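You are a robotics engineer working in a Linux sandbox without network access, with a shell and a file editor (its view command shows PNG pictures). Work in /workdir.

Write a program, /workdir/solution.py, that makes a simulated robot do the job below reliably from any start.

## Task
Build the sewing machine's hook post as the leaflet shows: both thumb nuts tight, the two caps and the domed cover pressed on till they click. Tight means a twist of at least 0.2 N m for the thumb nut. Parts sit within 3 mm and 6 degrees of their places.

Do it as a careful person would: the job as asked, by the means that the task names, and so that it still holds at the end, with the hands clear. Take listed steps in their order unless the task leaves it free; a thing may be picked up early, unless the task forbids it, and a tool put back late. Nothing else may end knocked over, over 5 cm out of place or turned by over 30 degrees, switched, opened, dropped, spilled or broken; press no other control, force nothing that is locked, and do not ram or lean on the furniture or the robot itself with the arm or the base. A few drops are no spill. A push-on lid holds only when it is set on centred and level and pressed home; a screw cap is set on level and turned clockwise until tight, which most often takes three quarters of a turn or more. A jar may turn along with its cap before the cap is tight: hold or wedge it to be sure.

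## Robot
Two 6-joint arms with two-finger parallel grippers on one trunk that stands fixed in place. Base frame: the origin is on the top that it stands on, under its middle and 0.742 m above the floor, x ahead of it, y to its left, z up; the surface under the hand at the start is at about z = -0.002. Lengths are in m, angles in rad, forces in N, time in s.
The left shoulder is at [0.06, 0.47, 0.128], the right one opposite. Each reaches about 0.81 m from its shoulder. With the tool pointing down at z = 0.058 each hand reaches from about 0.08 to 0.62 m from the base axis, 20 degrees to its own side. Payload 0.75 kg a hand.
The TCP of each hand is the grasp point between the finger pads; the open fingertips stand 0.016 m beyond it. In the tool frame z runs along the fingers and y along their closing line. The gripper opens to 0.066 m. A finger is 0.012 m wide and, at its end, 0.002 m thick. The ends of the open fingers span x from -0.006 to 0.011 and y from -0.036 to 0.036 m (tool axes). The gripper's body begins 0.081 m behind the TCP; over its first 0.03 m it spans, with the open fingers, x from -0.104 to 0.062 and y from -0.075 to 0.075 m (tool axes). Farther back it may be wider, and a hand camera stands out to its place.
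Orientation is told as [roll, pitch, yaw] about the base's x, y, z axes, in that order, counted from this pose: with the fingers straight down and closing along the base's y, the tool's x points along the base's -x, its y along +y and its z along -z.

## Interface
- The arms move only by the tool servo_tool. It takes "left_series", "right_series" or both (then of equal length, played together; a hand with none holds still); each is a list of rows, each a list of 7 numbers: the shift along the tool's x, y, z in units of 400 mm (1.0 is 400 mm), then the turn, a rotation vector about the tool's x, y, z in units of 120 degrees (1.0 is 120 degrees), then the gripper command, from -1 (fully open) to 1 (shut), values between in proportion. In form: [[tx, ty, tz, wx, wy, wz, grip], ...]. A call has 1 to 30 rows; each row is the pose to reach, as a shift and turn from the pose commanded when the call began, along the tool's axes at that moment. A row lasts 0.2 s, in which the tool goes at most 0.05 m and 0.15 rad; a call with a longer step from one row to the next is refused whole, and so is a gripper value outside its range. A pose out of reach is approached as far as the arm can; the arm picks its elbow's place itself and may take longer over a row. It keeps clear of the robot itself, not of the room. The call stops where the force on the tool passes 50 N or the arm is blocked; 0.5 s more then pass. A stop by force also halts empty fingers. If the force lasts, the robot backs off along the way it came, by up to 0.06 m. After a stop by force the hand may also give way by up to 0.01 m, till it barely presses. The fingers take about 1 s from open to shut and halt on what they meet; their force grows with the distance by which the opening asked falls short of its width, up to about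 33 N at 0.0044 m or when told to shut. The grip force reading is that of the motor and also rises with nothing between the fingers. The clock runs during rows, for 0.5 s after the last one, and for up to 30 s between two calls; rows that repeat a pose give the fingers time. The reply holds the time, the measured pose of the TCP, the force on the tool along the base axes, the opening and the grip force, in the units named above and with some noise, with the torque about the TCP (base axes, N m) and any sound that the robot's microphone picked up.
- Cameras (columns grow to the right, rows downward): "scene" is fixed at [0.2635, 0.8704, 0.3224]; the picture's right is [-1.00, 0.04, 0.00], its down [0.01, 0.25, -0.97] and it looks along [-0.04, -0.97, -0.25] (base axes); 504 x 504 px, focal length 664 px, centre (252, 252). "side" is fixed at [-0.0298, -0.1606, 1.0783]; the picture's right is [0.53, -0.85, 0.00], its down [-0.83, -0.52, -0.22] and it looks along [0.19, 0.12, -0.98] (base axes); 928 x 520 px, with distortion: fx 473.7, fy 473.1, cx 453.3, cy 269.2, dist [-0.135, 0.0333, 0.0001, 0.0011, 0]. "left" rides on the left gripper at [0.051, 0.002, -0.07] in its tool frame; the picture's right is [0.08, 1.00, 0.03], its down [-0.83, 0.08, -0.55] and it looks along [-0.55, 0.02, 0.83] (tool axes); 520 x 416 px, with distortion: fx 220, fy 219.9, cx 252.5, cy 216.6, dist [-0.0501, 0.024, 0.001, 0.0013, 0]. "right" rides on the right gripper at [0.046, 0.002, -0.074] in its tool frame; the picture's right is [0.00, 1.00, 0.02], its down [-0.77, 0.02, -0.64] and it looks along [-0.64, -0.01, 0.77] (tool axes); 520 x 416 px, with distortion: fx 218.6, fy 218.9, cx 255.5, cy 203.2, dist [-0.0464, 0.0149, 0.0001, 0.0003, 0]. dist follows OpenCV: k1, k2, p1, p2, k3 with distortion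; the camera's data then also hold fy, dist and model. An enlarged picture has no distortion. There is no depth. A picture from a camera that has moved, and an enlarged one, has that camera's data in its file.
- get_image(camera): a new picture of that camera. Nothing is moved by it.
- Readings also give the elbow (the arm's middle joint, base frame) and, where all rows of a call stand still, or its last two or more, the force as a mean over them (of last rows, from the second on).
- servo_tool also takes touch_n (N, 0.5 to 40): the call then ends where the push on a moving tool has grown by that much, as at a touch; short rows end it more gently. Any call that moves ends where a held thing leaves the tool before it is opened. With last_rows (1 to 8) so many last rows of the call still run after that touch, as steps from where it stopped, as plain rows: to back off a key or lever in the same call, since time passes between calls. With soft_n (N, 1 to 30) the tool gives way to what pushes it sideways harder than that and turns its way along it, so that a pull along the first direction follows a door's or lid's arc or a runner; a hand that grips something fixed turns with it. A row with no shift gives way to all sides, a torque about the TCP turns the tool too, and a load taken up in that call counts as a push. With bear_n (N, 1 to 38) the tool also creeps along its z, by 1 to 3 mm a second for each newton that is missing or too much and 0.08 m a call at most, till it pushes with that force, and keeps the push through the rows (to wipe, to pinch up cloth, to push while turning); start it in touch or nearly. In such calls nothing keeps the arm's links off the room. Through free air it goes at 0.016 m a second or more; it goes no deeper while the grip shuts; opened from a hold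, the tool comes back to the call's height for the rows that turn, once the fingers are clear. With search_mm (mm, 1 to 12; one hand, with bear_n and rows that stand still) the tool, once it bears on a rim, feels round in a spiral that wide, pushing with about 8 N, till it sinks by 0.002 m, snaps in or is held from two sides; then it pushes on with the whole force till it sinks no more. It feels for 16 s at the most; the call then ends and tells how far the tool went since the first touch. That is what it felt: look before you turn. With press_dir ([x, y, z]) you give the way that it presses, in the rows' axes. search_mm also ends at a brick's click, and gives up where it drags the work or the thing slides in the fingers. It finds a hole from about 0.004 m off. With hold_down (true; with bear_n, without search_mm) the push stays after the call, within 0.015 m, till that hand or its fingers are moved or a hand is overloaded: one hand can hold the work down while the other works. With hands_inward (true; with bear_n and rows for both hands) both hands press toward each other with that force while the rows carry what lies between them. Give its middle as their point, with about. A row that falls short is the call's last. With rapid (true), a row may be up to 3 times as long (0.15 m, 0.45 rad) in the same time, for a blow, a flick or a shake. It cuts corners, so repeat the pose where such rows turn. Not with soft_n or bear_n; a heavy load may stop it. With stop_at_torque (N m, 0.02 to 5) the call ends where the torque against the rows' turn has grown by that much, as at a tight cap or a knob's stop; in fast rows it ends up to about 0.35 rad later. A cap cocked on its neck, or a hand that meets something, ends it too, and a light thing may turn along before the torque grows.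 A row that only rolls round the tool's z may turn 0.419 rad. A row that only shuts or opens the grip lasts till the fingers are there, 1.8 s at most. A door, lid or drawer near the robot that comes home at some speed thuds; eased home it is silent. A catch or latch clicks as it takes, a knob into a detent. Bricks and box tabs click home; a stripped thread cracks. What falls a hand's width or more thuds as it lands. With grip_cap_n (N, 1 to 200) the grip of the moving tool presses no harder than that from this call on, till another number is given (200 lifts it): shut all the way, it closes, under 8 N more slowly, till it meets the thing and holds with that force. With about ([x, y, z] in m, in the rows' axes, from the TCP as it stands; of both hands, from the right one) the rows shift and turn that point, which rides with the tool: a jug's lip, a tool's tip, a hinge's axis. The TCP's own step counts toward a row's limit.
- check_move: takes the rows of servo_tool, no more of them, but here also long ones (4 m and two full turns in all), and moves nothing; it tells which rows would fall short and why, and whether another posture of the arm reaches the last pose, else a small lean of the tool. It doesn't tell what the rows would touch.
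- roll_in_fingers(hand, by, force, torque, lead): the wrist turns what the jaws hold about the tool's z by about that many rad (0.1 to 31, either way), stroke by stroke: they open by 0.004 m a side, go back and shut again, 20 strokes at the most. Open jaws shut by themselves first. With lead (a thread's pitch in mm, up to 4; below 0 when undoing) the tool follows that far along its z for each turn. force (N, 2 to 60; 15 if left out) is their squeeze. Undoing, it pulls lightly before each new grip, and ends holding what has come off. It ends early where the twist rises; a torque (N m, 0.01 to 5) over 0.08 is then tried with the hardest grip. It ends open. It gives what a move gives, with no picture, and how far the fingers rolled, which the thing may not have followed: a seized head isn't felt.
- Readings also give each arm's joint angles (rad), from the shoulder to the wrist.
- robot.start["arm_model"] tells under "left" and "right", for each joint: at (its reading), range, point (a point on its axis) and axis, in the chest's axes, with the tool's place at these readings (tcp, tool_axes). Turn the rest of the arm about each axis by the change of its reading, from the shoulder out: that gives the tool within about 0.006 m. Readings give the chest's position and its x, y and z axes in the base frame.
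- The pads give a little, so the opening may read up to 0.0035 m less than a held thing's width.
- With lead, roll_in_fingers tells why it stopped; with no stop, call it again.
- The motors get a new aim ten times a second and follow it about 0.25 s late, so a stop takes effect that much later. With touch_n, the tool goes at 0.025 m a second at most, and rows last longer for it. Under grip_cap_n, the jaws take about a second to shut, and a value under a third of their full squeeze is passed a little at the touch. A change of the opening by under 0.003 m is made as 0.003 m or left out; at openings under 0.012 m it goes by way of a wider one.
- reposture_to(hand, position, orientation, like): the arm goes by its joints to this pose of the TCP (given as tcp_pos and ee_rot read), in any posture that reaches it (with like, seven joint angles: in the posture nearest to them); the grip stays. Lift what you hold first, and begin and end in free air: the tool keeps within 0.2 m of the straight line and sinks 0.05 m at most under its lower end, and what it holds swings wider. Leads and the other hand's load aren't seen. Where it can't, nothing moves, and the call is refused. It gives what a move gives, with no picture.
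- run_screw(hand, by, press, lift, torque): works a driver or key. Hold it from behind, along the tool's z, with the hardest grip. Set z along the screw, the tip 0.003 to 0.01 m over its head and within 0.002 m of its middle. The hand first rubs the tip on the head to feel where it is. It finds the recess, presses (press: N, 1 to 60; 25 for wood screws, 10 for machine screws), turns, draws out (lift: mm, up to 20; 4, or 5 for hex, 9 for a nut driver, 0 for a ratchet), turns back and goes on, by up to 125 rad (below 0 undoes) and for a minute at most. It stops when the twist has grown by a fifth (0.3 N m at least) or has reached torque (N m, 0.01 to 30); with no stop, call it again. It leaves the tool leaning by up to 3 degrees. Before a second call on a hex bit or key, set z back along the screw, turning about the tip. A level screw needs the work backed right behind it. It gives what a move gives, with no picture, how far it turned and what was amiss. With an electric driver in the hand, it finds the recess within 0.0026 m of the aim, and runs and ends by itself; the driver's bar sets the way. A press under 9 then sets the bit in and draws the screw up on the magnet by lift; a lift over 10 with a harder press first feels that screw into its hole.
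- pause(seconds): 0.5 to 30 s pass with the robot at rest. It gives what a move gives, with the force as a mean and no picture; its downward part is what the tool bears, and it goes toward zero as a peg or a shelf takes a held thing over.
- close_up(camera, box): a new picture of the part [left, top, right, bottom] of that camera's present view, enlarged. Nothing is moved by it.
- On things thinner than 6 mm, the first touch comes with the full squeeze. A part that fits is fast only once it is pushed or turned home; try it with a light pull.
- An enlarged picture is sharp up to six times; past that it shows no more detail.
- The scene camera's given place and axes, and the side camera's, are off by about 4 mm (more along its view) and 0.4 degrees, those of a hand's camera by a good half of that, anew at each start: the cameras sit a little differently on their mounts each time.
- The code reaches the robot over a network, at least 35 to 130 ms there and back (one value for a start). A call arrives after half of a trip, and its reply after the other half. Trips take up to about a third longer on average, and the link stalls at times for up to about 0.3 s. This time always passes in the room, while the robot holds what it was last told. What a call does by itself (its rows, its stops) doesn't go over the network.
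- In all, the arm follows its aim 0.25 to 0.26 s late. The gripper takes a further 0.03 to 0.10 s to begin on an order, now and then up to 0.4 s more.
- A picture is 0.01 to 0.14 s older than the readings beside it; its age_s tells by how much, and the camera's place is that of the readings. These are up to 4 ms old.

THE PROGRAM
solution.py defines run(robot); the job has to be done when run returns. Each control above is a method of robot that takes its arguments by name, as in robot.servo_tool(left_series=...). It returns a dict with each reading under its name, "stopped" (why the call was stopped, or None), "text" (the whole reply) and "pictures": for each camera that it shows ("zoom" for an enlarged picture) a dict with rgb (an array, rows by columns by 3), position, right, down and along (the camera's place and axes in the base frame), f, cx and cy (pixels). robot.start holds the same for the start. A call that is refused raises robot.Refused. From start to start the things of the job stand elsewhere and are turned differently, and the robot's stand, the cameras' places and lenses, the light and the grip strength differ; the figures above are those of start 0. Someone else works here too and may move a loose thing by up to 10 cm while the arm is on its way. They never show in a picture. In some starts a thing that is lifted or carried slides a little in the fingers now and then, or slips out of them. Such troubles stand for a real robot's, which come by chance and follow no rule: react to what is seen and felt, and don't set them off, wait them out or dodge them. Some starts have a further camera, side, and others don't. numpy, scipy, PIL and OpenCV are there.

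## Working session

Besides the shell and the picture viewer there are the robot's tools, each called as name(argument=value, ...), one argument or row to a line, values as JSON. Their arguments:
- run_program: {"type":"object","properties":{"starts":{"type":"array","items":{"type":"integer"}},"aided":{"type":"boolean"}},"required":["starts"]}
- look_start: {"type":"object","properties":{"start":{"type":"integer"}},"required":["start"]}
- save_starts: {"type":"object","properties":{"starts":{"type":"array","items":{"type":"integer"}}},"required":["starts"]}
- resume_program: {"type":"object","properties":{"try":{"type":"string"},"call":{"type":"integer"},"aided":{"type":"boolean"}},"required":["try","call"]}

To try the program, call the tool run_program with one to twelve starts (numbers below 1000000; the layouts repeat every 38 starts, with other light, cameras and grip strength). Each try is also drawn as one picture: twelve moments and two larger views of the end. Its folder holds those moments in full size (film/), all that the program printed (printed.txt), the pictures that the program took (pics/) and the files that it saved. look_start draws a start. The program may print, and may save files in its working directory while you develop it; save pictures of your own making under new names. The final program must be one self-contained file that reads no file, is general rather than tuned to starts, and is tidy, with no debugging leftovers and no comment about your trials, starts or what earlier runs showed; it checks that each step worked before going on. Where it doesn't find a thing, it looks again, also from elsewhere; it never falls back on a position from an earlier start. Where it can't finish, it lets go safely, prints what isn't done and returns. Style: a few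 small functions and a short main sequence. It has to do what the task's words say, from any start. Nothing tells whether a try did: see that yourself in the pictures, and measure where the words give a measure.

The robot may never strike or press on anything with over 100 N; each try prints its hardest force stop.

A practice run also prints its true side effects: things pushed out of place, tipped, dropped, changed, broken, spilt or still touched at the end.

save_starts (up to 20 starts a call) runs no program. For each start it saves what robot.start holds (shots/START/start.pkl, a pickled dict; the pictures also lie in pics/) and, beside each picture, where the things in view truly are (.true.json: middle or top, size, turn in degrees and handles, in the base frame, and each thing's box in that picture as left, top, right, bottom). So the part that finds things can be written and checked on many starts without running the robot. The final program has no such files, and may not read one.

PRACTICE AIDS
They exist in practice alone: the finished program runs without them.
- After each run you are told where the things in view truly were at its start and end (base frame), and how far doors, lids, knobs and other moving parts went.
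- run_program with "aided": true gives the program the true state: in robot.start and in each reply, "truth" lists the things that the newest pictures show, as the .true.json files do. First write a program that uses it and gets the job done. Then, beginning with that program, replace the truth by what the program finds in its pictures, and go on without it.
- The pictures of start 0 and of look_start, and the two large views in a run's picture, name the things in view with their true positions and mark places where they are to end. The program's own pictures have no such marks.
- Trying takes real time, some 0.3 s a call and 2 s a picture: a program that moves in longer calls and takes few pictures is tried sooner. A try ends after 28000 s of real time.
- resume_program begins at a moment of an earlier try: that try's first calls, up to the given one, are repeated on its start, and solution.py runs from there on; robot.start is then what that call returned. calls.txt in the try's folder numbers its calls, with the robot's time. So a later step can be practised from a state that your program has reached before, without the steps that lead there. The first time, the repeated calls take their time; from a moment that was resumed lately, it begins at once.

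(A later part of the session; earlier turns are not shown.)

```bash
cd /workdir; ls dev dev/src runs; wc -l dev/src/*.py; cat dev/src/a_head.py dev/src/b_shape.py dev/src/c_parts.py
```

```text
dev:
build.py
dims.py
lib0.py
m_collect.py
montage.py
parts_m.py
src
stitch.py
t_base.py
t_cal.py
t_cal2.py
t_cal3.py
t_fing.py
t_grip.py
t_top.py
truth.py

dev/src:
a_head.py
b_shape.py
c_parts.py
d_vision.py
dbg.py
e_arm.py
f_bench.py

runs:
003_start0
004_start2
004_start4
004_start6
004_start8
005_start6
006_start6
007_start6
008_start4
008_start6
   62 dev/src/a_head.py
  113 dev/src/b_shape.py
   49 dev/src/c_parts.py
  172 dev/src/d_vision.py
   34 dev/src/dbg.py
  155 dev/src/e_arm.py
  221 dev/src/f_bench.py
  806 total
"""Builds the sewing machine's hook post with two arms and their hand cameras."""
import itertools
from dataclasses import dataclass
import pickle, time, traceback  #D

import cv2
import numpy as np
from numpy.linalg import inv, norm
from scipy.optimize import least_squares
from scipy.spatial import ConvexHull
from scipy.spatial.transform import Rotation

MM, DEG = 1e-3, np.pi / 180
X, Y, Z = np.eye(3)


class Trouble(Exception):
    """A step did not work out."""


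# ---------------------------------------------------------------- poses

def pose(place=(0, 0, 0), turn=(0, 0, 0)):
    """A 4 x 4 pose from a place and a rotation vector or matrix."""
    turn, result = np.asarray(turn, float), np.eye(4)
    result[:3, :3] = turn if turn.ndim == 2 else cv2.Rodrigues(turn)[0]
    result[:3, 3] = place
    return result


def carry(by, points):
    """Points moved by one pose, or by each of a stack of poses."""
    points = np.asarray(points, float)
    shift = by[..., :3, 3] if points.ndim == 1 else by[..., None, :3, 3]
    return points @ np.swapaxes(by[..., :3, :3], -1, -2) + shift


def gap(a, b):
    """The shift and the rotation vector that lead from pose b to pose a."""
    return np.r_[a[:3, 3] - b[:3, 3], Rotation.from_matrix(a[:3, :3] @ b[:3, :3].T).as_rotvec()]


def nudge(start, step):
    """A pose shifted and turned about its own origin; the reverse of gap."""
    return pose(start[:3, 3] + step[:3], pose(turn=step[3:])[:3, :3] @ start[:3, :3])


def unit(v):
    return v / np.maximum(norm(v, axis=-1, keepdims=True), 1e-12)


def swing(a, b):
    """The shortest rotation vector that takes direction a to direction b."""
    axis = np.cross(a, b)
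    return unit(axis) * np.arctan2(norm(axis), a @ b)


def spread(shift_mm, turn_deg):
    """Six standard deviations of a pose."""
    return np.r_[np.broadcast_to(shift_mm, 3) * MM, np.broadcast_to(turn_deg, 3) * DEG]


# ---------------------------------------------------------------- shapes

class Shape:
    """Short pieces of edge (middle, run, the two faces' normals) and signed convex solids."""

    def __init__(self, edges, solids):
        self.edges, self.solids = edges, solids

    def __add__(self, other):
        return Shape(np.concatenate([self.edges, other.edges]), self.solids + other.solids)

    def moved(self, by=np.eye(4), scale=1.0):
        edges = self.edges * np.array([scale, scale, 1, 1])[:, None] @ by[:3, :3].T
        edges[:, 0] += by[:3, 3]
        back = inv(by)
        return Shape(edges, [(sign, planes * [1, 1, 1, scale] @ back, carry(by, corners * scale))
                             for sign, planes, corners in self.solids])

    def at(self, *places):
        copies = [self.moved(pose(np.array(p) * MM)) for p in places]
        return sum(copies[1:], copies[0])

    def blank(self):
        """The same bulk with no edges to look for."""
        return Shape(self.edges[:0], self.solids)

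    @property
    def corners(self):
        return np.concatenate([corners for _, _, corners in self.solids])

    def balls(self):
        """Small balls spread over the edges."""
        points = self.edges[:, 0]
        first = np.unique(np.floor(points / (10 * MM)), axis=0, return_index=True)[1]
        return np.c_[points[first], np.full(len(first), MM)]

    def distance(self, points, far):
        """At least how far each point is from the shape, up to far."""
        result, corners = np.full(len(points), far), self.corners
        near = np.flatnonzero(((points > corners.min(0) - far) & (points < corners.max(0) + far)).all(1))
        for sign, planes, _ in self.solids:
            if sign > 0 and len(near):
                result[near] = np.minimum(result[near], (planes[:, :3] @ points[near].T + planes[:, 3:]).max(0))
        return result

    def facing(self, eye):
        """Which edges show from the eye as an outline or a crease, if nothing hides them."""
        middle, _, one, two = self.edges.transpose(1, 0, 2)
        sight = eye[..., None, :] - middle
        a, b = (sight * one).sum(-1) > 0, (sight * two).sum(-1) > 0
        return (a != b) | (a & ((one * two).sum(-1) < 0.8))

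    def thickness(self, points, eye):
        """How much material lies between each point and the eye."""
        total, length = np.zeros(len(points)), norm(eye - points, axis=1)
        rays = (points - eye) / length[:, None]
        for sign, planes, corners in self.solids:
            middle = corners.mean(0)
            reach = ((middle - eye) ** 2).sum() - ((corners - middle) ** 2).sum(1).max()
            near = np.flatnonzero((rays @ (middle - eye)) ** 2 > reach)
            rate = rays[near] @ planes[:, :3].T + 1e-12
            meet = -(planes[:, :3] @ eye + planes[:, 3]) / rate
            enter = np.where(rate < 0, meet, 0).max(1, initial=0)
            leave = np.minimum(np.where(rate > 0, meet, 9).min(1), length[near])
            total[near] += sign * np.maximum(leave - enter, 0)
        return total


def loft(rings):
    """A skin over rings of corners (mm) that run up the outside and down the inside."""
    rings = np.array(rings, float) * MM
    ahead = np.roll(rings, -1, 1)
    faces = unit(np.cross(ahead[:-1] - rings[1:], ahead[1:] - rings[:-1]))
    heights, lid = rings[:, 0, 2], np.broadcast_to(Z, rings[:1].shape)
    skin = np.concatenate([lid if heights[0] == heights.max() else -lid, faces,
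                           -lid if heights[-1] == heights[0] else lid])
    lines = np.concatenate([np.stack([rings, ahead, skin[:-1], skin[1:]], 2),
                            np.stack([rings[:-1], rings[1:], faces, np.roll(faces, 1, 1)], 2)])
    edges = []
    for a, b, one, two in lines.reshape(-1, 4, 3):
        count = int(norm(b - a) / (2.7 * MM)) + 1 if one @ two < 0.99999 else 0
        count = COUNTS(count)  #D
        edges += [[a + (b - a) * (k + 0.5) / count, (b - a) / count, one, two] for k in range(count)]
    solids = [hull(np.concatenate([low, high]), np.sign(high[0, 2] - low[0, 2]))
              for low, high in zip(rings, rings[1:]) if abs(high[0, 2] - low[0, 2]) > 0.2 * MM]
    return Shape(np.array(edges), solids)


COUNTS = lambda c: c  #D
def hull(corners, sign=1):
    return sign, np.unique(ConvexHull(corners).equations.round(7), axis=0), corners


def lathe(*profile, sides=48):
    """A turned shape from (radius, height) pairs."""
    angles = np.arange(sides) * 2 * np.pi / sides
    return loft([[(-r * np.sin(a), r * np.cos(a), z) for a in angles] for r, z in profile])


def block(*levels, cut=0.0):
    """A box-like shape from (half length, half width, height) levels, its corners cut."""
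    def ring(x, y, z):
        half = [(x, cut - y), (x, y - cut), (x - cut, y), (cut - x, y)] if cut else [(x, -y), (x, y)]
        return [(s * u, s * v, z) for s in (1, -1) for u, v in half]
    return loft([ring(*level) for level in levels])


def mark(flat):
    """A painted outline on an upward face."""
    flat.edges[:, 2:] = 0.8 * Z
    return flat


# ---------------------------------------------------------------- the parts (mm, at nominal size)

PLATE = (block((135, 45, 0), (135, 45, 7)).blank() + block((108, 38, 7), (108, 38, 29), cut=8)
         + (lathe((9, 29), (8.2, 28.3)).blank() + lathe((8.2, 28.3), (8.2, 10))).at((19, 0, 0), (-19, 0, 0))
         + lathe((3, 29), (3, 47.5), (2, 49.1), sides=24).at((82, 0, 0), (-82, 0, 0))
         + lathe((5.32, 7), (5.32, 11.1), sides=6).at(*itertools.product((122, -122), (28, -28), [0]))
         + mark(block((16.52, 3.74, 29))).at((28.44, -31.71, 0)))

SHAPES = {
    "plate": PLATE,
    "bush": lathe((7.8, 0), (7.8, 18), (11.6, 18), (11.6, 27), (6.2, 27), (5.3, 26), (5.3, 0)),
    "long shaft": lathe((5, 0), (5, 24), (13.3, 24), (13.3, 34), (5, 34), (5, 153), (3, 155)),
    "short shaft": lathe((5, 0), (5, 24), (13.3, 24), (13.3, 34), (5, 34), (5, 134), (3, 136)),
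    "column": block((39, 21, 0), (39, 21, 115), (35.5, 17.5, 115), (35.5, 17.5, 0)) + block((29, 21, 0), (29, 21, 7)).at((68, 0, 0), (-68, 0, 0)) + lathe((3.5, 7), (3.5, 0)).at((82, 0, 0), (-82, 0, 0)),
    "nut": lathe((8.5, 0), (8.5, 13), (13, 13), (13, 25), (3.1, 25), (3.1, 0)),
    "head plate": block((35, 17, 0), (35, 17, 8), (40, 21, 8), (40, 21, 18)) + block((11, 17, 18), (11, 17, 30), (3.5, 13.5, 30), (3.5, 13.5, 20)).at((-22, 0, 0)) + lathe((17, 18), (17, 21), (11.4, 21), (11.4, 17), (5.5, 17), (5.5, 0)).at((19, 0, 0)),
    "bearing": lathe((11, 0), (11, 7), (5.3, 7), (5.3, 0)) + mark(lathe((9.6, 7))) + mark(lathe((7.2, 7))),
    "hook": lathe((16, 0), (16, 16), (13.3, 16), (13.3, 12), (2.6, 12), (2.6, 27)),
    "bobbin": lathe((12.5, 0), (12.5, 11), (3.1, 11), (3.1, 0)),
    "bobbin cap": lathe((13.5, 0), (13.5, 8), (1, 9)),
    "wheel": lathe((12.6, 0), (12.6, 6)).moved(pose([-3 * MM, 0, 13 * MM], Y * np.pi / 2)),
    "needle cap": block((13, 18, 0), (13, 18, 14.5), (4, 13, 14.5), (4, 13, 0)),
    "dome": lathe((21, 0), (21, 40), (19, 47), (12, 51.5), (1, 52.5)),
    "shaft block": block((75, 30, 0), (75, 30, 30)),
    "wheel block": block((30, 25, 0), (30, 25, 14)),
}

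LEAFLET = loft([[(200, 0, 0), (200, 183, 0), (-200, 183, 0), (-200, 0, 0)],
                [(200, 178, 252), (200, 183, 252), (-200, 183, 252), (-200, 178, 252)]])
TRUNK = (block((163, 111, -15), (163, 111, 1)).at((0, 470, 0), (0, -470, 0))
         + block((100, 100, 0), (100, 100, 21), cut=55).at((60, 470, 0), (60, -470, 0))
         + lathe((72, 0), (72, 85), (55, 150), sides=12).at((60, 470, 0), (60, -470, 0))
         + block((70, 55, 0), (70, 55, 72)).at((-70, 470, 0), (-70, -470, 0))
         + lathe((57, -15), (57, 60), (45, 105), sides=16)
         + lathe((25, 80), (25, 800), sides=8).moved(pose([0.025, 0, 0], -20 * DEG * Y))).blank()
FINGERTIP = loft([[(15.4, 2.7, -20), (15.4, 16.4, -20), (-14.7, 19.5, -20), (-14.7, 3.3, -20)],
                  [(8, 0, 16), (8, 1.3, 16), (-2, 1.3, 16), (-2, 0, 16)]])
FINGERTIP.edges = FINGERTIP.edges[FINGERTIP.edges[:, 0, 2] > -15 * MM]
FINGER = loft([[(28, 5, -55), (28, 28, -55), (-29, 28, -55), (-29, 5, -55)],
               [(28, 4, -40), (28, 27, -40), (-24, 27, -40), (-24, 4, -40)],
               [(18.5, 3, -30), (18.5, 24, -30), (-20, 24, -30), (-20, 3, -30)],
               [(8.7, -0.5, 16.5), (8.7, 2, 16.5), (-2.7, 2, 16.5), (-2.7, -0.5, 16.5)]]).blank()


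def both_fingers(finger, opening):
    one = finger.moved(pose(Y * opening / 2))
    return one + one.moved(np.diag([1.0, -1, 1, 1]))
```

```bash
cd /workdir; cat dev/src/d_vision.py dev/src/e_arm.py
```

```text
# ---------------------------------------------------------------- seeing

class View:
    """An undistorted picture, the pose of its camera, and what stands in its way."""

    def __init__(self, picture, camera, screens=()):
        self.rgb, self.f, self.camera = picture["rgb"], picture["f"], camera
        self.centre = np.array([picture["cx"], picture["cy"]]) - 0.5
        self.size = np.array(self.rgb.shape[1::-1])
        self.screens = [s.moved(inv(camera)) for s in screens]
        self.tone = cv2.GaussianBlur(self.rgb.astype(np.float32), (0, 0), 0.6)
        self.maps = {}

    @property
    def eye(self):
        return self.camera[:3, 3]

    def project(self, points):
        local = (points - self.eye) @ self.camera[:3, :3]
        return local[..., :2] / np.maximum(local[..., 2:], MM) * self.f + self.centre

    def hit(self, pixel, point, normal=Z):
        """Where a pixel's ray meets the plane through a point."""
        ray = self.camera[:3, :3] @ np.r_[(pixel - self.centre) / self.f, 1]
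        return self.eye + ray * ((point - self.eye) @ normal) / (ray @ normal)

    def inside(self, pixels, margin=3):
        return ((pixels > margin) & (pixels < self.size - 1 - margin)).all(-1)

    def shows(self, points, shapes):
        """Which points lie in the picture and are hidden by none of the shapes."""
        seen = self.inside(self.project(points))
        for screen in self.screens:
            seen[seen] = screen.thickness(carry(inv(self.camera), points[seen]), np.zeros(3)) < 0.5 * MM
        for shape in shapes:
            seen[seen] = shape.thickness(points[seen], self.eye) < 0.5 * MM
        return seen

    def visible(self, shape, others=()):
        seen = shape.facing(self.eye)
        seen[seen] = self.shows(shape.edges[seen, 0], [shape, *others])
        return seen

    def strokes(self, middle, run):
        """Pixel, direction and length in the picture of pieces of edge."""
        step = self.project(middle + run / 2) - self.project(middle - run / 2)
        return self.project(middle), unit(step), norm(step, axis=-1)

    def crossings(self, pixels, along, reach):
        """Offsets and strengths of the picture's edges across each stroke."""
        steps = np.arange(-reach - 2, reach + 3)
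        line = pixels[:, None] + steps[:, None] * (along[:, None, ::-1] * [-1, 1])
        left, middle, right = (cv2.remap(self.tone, (line + k * along[:, None]).astype(np.float32), None,
                                         cv2.INTER_LINEAR, borderMode=cv2.BORDER_REPLICATE) for k in (-2, 0, 2))
        mean = (left + middle + right) / 3
        slope = norm(mean[:, 2:] - mean[:, :-2], axis=2) / 2
        askew = norm(right - left, axis=2)[:, 2:-2] / 4
        before, here, after = slope[:, :-2], slope[:, 1:-1], slope[:, 2:]
        peak = (here >= before) & (here > after)
        offset = steps[2:-2] + peak * (after - before) / np.maximum(4 * here - 2 * before - 2 * after, 1e-6)
        faint = FAINT * (mean[:, 2:-2].mean(2) + 20)
        return offset, peak * here ** 2 / (here ** 2 + faint + 4 * askew ** 2)


FAINT = 0.06


@dataclass
class Match:
    pose: np.ndarray
    quality: float
    information: np.ndarray
    length: float


def fit(views, shape, start, doubt, others=(), blur=6.0):
    """Refine a shape's pose until its edges lie on those of the pictures.

    doubt holds the start pose's standard deviations along and about the shape's own axes.
    """
    now, prior = start, np.diag(np.asarray(doubt, float) ** -2)
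    widths = np.geomspace(blur, 0.8, max(2, int(np.log2(blur) * 1.5) + 1))
    for stage, width in enumerate(widths):
        if stage in (0, len(widths) // 2):
            placed = shape.moved(now)
            chosen = [(v, shape.edges[v.visible(placed, others)]) for v in views]
        probes = [Probe(v, edges, now, int(3 * width) + 2) for v, edges in chosen if len(edges) > 5]
        if not probes:
            return Match(start, 0.0, np.zeros((6, 6)), 0.0)
        for _ in range(4):
            slopes, misses, weights, lengths = map(np.concatenate, zip(*(p.pull(now, width) for p in probes)))
            pulls = slopes.T * weights * np.minimum(lengths, 12) / 12 / width ** 2
            information = pulls @ slopes
            step = np.linalg.solve(information + prior, pulls @ misses + prior @ gap(inv(now) @ start, np.eye(4)))
            now = now @ pose(step[:3], step[3:])
    return Match(now, weights @ lengths / lengths.sum(), information, lengths.sum())


class Probe:
    """The edges that one picture offers near those of a shape."""

    def __init__(self, view, edges, start, reach):
        self.view, self.points = view, edges[:, 0]
        self.pixels, along, self.lengths = view.strokes(carry(start, self.points), edges[:, 1] @ start[:3, :3].T)
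        self.across = along[:, ::-1] * [-1, 1]
        self.offsets, self.strengths = view.crossings(self.pixels, along, reach)

    def pull(self, now, width):
        """For each piece of edge: its slope against the pose, its miss, its weight and its length."""
        view, rows = self.view, np.arange(len(self.points))
        relative = inv(view.camera) @ now
        local = carry(relative, self.points)
        depth = np.maximum(local[:, 2:], MM)
        flat = local[:, :2] / depth
        misses = self.offsets - ((flat * view.f + view.centre - self.pixels) * self.across).sum(1)[:, None]
        weights = self.strengths * np.exp(-0.5 * (misses / (1.3 * width)) ** 2)
        best = weights.argmax(1)
        slope = np.c_[self.across, -(self.across * flat).sum(1)] * view.f / depth @ relative[:3, :3]
        return np.c_[slope, np.cross(self.points, slope)], misses[rows, best], weights[rows, best], self.lengths


def camera_pose(picture):
    axes = np.column_stack([picture[k] for k in ("right", "down", "along")])
    return pose(picture["position"], Rotation.from_matrix(axes).as_matrix())


def overlay(view, shapes, others=(), k=1):  #D
    im = np.ascontiguousarray((255 * (view.rgb[..., ::-1] / 255.) ** 0.7).astype(np.uint8))  #D
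    im = cv2.resize(im, None, fx=k, fy=k, interpolation=cv2.INTER_CUBIC)  #D
    for i, s in enumerate(shapes):  #D
        e = s.edges[view.visible(s, [o for o in [*shapes, *others] if o is not s])]  #D
        for a, b in zip(view.project(e[:, 0] - e[:, 1] * .2), view.project(e[:, 0] + e[:, 1] * .2)):  #D
            cv2.line(im, tuple((((a + .5) * k - .5) * 16).astype(int)), tuple((((b + .5) * k - .5) * 16).astype(int)), [(0, 0, 255), (255, 0, 255), (0, 255, 255), (255, 128, 0)][i % 4], 1, cv2.LINE_AA, 4)  #D
    return im  #D


def edge_map(view, slack):
    """How well each of eight directions matches an edge, on a grid that is slack pixels wide."""
    if slack not in view.maps:
        small = cv2.resize(view.tone, None, fx=1 / slack, fy=1 / slack, interpolation=cv2.INTER_AREA)
        dx, dy = (cv2.Sobel(small, -1, *order) / 8 for order in ((1, 0), (0, 1)))
        energy = [((dy * np.cos(a) - dx * np.sin(a)) ** 2).sum(2) for a in np.arange(8, dtype=np.float32) * np.pi / 8]
        faint = 3 * FAINT * (small.mean(2) + 20)
        view.maps[slack] = np.array([cv2.GaussianBlur(e / (e + faint + 6 * energy[k - 4]), (0, 0), 0.6)
                                     for k, e in enumerate(energy)])
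    return view.maps[slack]


def sweep(view, shape, guesses, reach, slack, others=(), plane=Z, keep=3):
    """Slide each guessed pose by up to reach pixels along a plane; the best (score, pose) pairs."""
    maps, span = edge_map(view, slack), int(np.ceil(reach / slack))
    maps = np.pad(maps, ((0, 0), (2 * span + 1,) * 2, (2 * span + 1,) * 2), constant_values=0.15)
    windows = np.lib.stride_tricks.sliding_window_view(maps, (2 * span + 1,) * 2, (1, 2))
    results, middle = [], shape.edges[:, 0].mean(0)
    for guess in guesses:
        eye = carry(inv(guess), view.eye)
        edges = shape.edges[shape.facing(eye)]
        lengths = norm(np.cross(edges[:, 1], unit(eye - middle)), axis=1).cumsum()
        edges = edges[np.searchsorted(lengths, np.linspace(0, lengths[-1], 200, endpoint=False))]
        edges = edges[shape.thickness(edges[:, 0], eye) < 0.5 * MM]
        for other in others:
            edges = edges[other.thickness(carry(guess, edges[:, 0]), view.eye) < 0.5 * MM]
        pixels, along, _ = view.strokes(carry(guess, edges[:, 0]), edges[:, 1] @ guess[:3, :3].T)
        direction = np.rint(np.arctan2(along[:, 1], along[:, 0]) * 8 / np.pi).astype(int) % 8
        u, v = np.clip((pixels + 0.5) // slack + span + 1, 0, np.array(windows.shape[2:0:-1]) - 1).astype(int).T
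        scores = windows[direction, v, u].sum(0) / (len(u) + 3)
        shift = (np.array(np.unravel_index(scores.argmax(), scores.shape))[::-1] - span) * slack
        old = carry(guess, middle)
        results.append((scores.max(), pose(view.hit(view.project(old) + shift, old, plane) - old) @ guess))
    return sorted(results, key=lambda r: -r[0])[:keep]


# ---------------------------------------------------------------- one arm

WIDE = 66 * MM
ROW_UNITS = np.repeat([0.4, 120 * DEG], 3)
FINGER_BALLS = np.array([(x, y, z, r) for xs, y, z, r in [
    ((-3.5, 1.5, 6.5), 1.7, 14.3, 1.7), ((-3, 7), 3, 9, 3), ((-2, 7), 6, 0, 5), ((-5, 8), 10, -12, 7),
    ((-9, 9), 13, -27, 9), ((-17, 0, 17), 16, -46, 11), ((-9, 9), 17, -65, 11)] for x in xs]) * MM
HAND_BALLS = np.array([(x, y, -83, 11) for x in (-9, 9) for y in range(-66, 67, 22)]
                      + [(x, y, -96, 6) for x in (-26, 26) for y in (-50, -25, 0, 25, 50)]
                      + [(51, 0, -82, 14), (-93, 0, -113, 25), (-66, 0, -120, 22), (-10, 0, -120, 28),
                         (0, 0, -160, 34), (0, 0, -200, 34)]) * MM


def turns(axis, angles):
    return Rotation.from_rotvec(np.reshape(angles, (-1, 1)) * axis).as_matrix().reshape(*np.shape(angles), 3, 3)


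class Arm:
    """An arm and its camera. Poses are true ones; the errors of the readings are kept apart."""

    def __init__(self, robot, side):
        self.robot, self.side, self.reply = robot, side, robot.start
        model, used = robot.start["arm_model"][side], [0, 1, 3, 4, 5, 6]
        points = np.array([model["point"][k] for k in (1, 3, 5)] + [model["tcp"]]) + robot.start["chest position"]
        self.shoulder, self.links = points[0], norm(np.diff(points, axis=0), axis=1)
        self.note(robot.start)
        zero = (self.solve(self.read) - np.array(model["at"])[used]) * [0, 1, 1, 0, 1, 0]
        self.limits = np.array(model["range"])[used].T + zero + [[0.12], [-0.12]]
        self.limits[0, [2, 4]] = 0.42, 0.25
        self.lens = robot.start["pictures"][side]
        self.given_mount = self.mount = inv(self.read) @ camera_pose(self.lens)
        self.errors, self.fix = np.zeros((5, 6)), np.eye(4)
        self.jaws, self.load, self.grasp, self.clicks = WIDE, None, None, 0

    def chain(self, joints):
        """Hand poses, elbows and wrists for joint angles."""
        q = np.moveaxis(joints, -1, 0)
        upper = turns(Z, q[0]) @ turns(Y, q[1])
        fore = upper @ turns(Y, q[2])
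        hand = np.broadcast_to(np.eye(4), (*q.shape[1:], 4, 4)).copy()
        hand[..., :3, :3] = fore @ turns(X, q[3]) @ turns(Y, q[4]) @ turns(X, q[5]) @ turns(Y, np.pi / 2)
        elbow = self.shoulder + upper[..., 0] * self.links[0]
        wrist = elbow + fore[..., 0] * self.links[1]
        hand[..., :3, 3] = wrist + hand[..., :3, 2] * self.links[2]
        return hand, elbow, wrist

    def solve(self, hand):
        """Joint angles for hand poses, elbow up."""
        a, b, c = self.links
        x, y, z = np.moveaxis(hand[..., :3, 3] - hand[..., :3, 2] * c - self.shoulder, -1, 0)
        bend = np.arccos(np.clip((x * x + y * y + z * z - a * a - b * b) / (2 * a * b), -1, 1))
        pitch = -np.arctan2(z, np.hypot(x, y)) - np.arctan2(b * np.sin(bend), a + b * np.cos(bend))
        m = turns(Y, -pitch - bend) @ turns(Z, -np.arctan2(y, x)) @ hand[..., :3, :3] @ turns(Y, -np.pi / 2)
        return np.stack([np.arctan2(y, x), pitch, bend, np.arctan2(m[..., 1, 0], -m[..., 2, 0]),
                         np.arccos(np.clip(m[..., 0, 0], -1, 1)), np.arctan2(m[..., 0, 1], m[..., 0, 2])], -1)

    def ease(self, joints):
        """How far (rad) the joints are from their limits."""
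        return np.minimum(joints - self.limits[0], self.limits[1] - joints).min(-1)

    def error(self, q):
        return sum(e * term for e, term in zip(self.errors, (1, np.sin(q), np.cos(q), np.sin(2 * q), np.cos(2 * q))))

    def true(self, read):
        q = self.solve(read)
        return self.fix @ self.chain(q + self.error(q))[0]

    def as_read(self, hand):
        q = self.solve(inv(self.fix) @ hand)
        return self.chain(q - self.error(q - self.error(q)))[0]

    @property
    def hand(self):
        return self.true(self.read)

    @property
    def opening(self):
        return self.reply[self.side + "_width"]

    def balls(self, joints, opening, load=None):
        """Centres and radii of balls that fill the fingers, the hand, the load and the forearm."""
        finger = FINGER_BALLS + [0, opening / 2, 0, 0]
        local = np.concatenate([finger, finger * [1, -1, 1, 1], HAND_BALLS] + ([load.balls()] if load else []))
        hand, elbow, wrist = self.chain(joints)
        forearm = np.moveaxis(np.linspace(elbow, wrist, 6, endpoint=False), 0, -2)
        return np.concatenate([carry(hand, local[:, :3]), forearm], -2), np.r_[local[:, 3], [40 * MM] * 6]

    def bulk(self):
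        """The arm as an obstacle."""
        hand, elbow, wrist = self.chain(self.solve(self.hand))
        cube = np.array(list(itertools.product((-1, 1), repeat=3))) * 35 * MM
        outline = carry(hand, np.array([(x, y * s, z) for s in (-1, 1) for x, y, z in [
            (0, 38, 16), (28, 60, -45), (-28, 60, -45), (65, 10, -80), (20, 75, -85), (-20, 75, -85),
            (-115, 22, -95), (-115, 22, -135), (35, 35, -220), (-35, 35, -220)]]) * MM)
        links = [np.r_[self.shoulder + cube, elbow + cube], np.r_[elbow + cube, wrist + cube], outline]
        return Shape(np.zeros((0, 4, 3)), [hull(corners) for corners in links])

    def note(self, reply):
        self.reply = reply
        turn = Rotation.from_euler("xyz", reply[self.side + "_ee_rot"]).as_matrix() @ np.diag([-1, 1, -1])
        self.read = pose(reply[self.side + "_tcp_pos"], turn)

    def send(self, poses, hold=0, **options):
        """Lead the hand through the poses; False if the robot stopped short."""
        poses = list(self.as_read(np.array(poses)))
        while poses:
            steps = (gap(inv(self.read) @ p, np.eye(4)) / ROW_UNITS for p in poses[:30 - hold])
            rows = [[*map(float, step), float(np.clip(1 - 2 * self.jaws / WIDE, -1, 1))]
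                    for step in itertools.takewhile(lambda s: norm(s[:3]) < 1 and norm(s[3:]) < 1, steps)]
            poses = poses[len(rows):]
            rows += rows[-1:] * (0 if poses else hold)
            self.note(self.robot.servo_tool(**{self.side + "_series": rows}, **options))
            DBG.call(self, len(rows), options)  #D
            if self.reply["stopped"] or "out of reach" in self.reply["text"]:
                return False
        return True

    def slide(self, goal, pace=20 * MM, **options):
        """Go straight to a pose, by so much a row."""
        start = self.hand
        step = gap(goal, start)
        count = int(max(norm(step[:3]) / pace, norm(step[3:]) / 0.12)) + 1
        return self.send([nudge(start, step * (k + 1) / count) for k in range(count)], **options)

    def settle(self, goal, doubt, tries=6):
        """Make up for the joints' friction until the hand is within doubt of the goal."""
        for _ in range(tries):
            miss = gap(goal, self.hand)
            if (abs(miss) < doubt).all():
                break
            self.slide(nudge(self.hand, 0.85 * miss), hold=1)

    def set_jaws(self, opening, **options):
        self.jaws = opening
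        self.send([self.hand], **options)

    def look(self, points=None, margin=12.0):
        """An enlarged picture of the points, or of all that the camera sees."""
        size = np.array(self.lens["rgb"].shape[1::-1])
        low, high = np.zeros(2), size
        if points is not None:
            local = carry(inv(self.hand @ self.mount), points)
            flat = local[:, :2] / np.maximum(local[:, 2:], MM)
            square = np.minimum((flat ** 2).sum(1, keepdims=True), 2.5)
            bent = flat * (1 + self.lens["dist"][0] * square + self.lens["dist"][1] * square ** 2)
            pixels = bent * self.lens["f"] + [self.lens["cx"], self.lens["cy"]]
            low, high = np.clip(pixels.min(0) - margin, 0, size), np.clip(pixels.max(0) + margin, 0, size)
        half = size * np.clip(((high - low) / size).max(), 1 / 6, 1) / 2
        middle = np.clip((low + high) / 2, half, size - half)
        box = [int(round(v)) for v in (*(middle - half), *(middle + half))]
        picture = self.robot.close_up(camera=self.side, box=box)["pictures"]["zoom"]
        self.read = camera_pose(picture) @ inv(self.given_mount)
        return View(picture, self.hand @ self.mount, [both_fingers(FINGER, self.opening).moved(self.hand)])
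```

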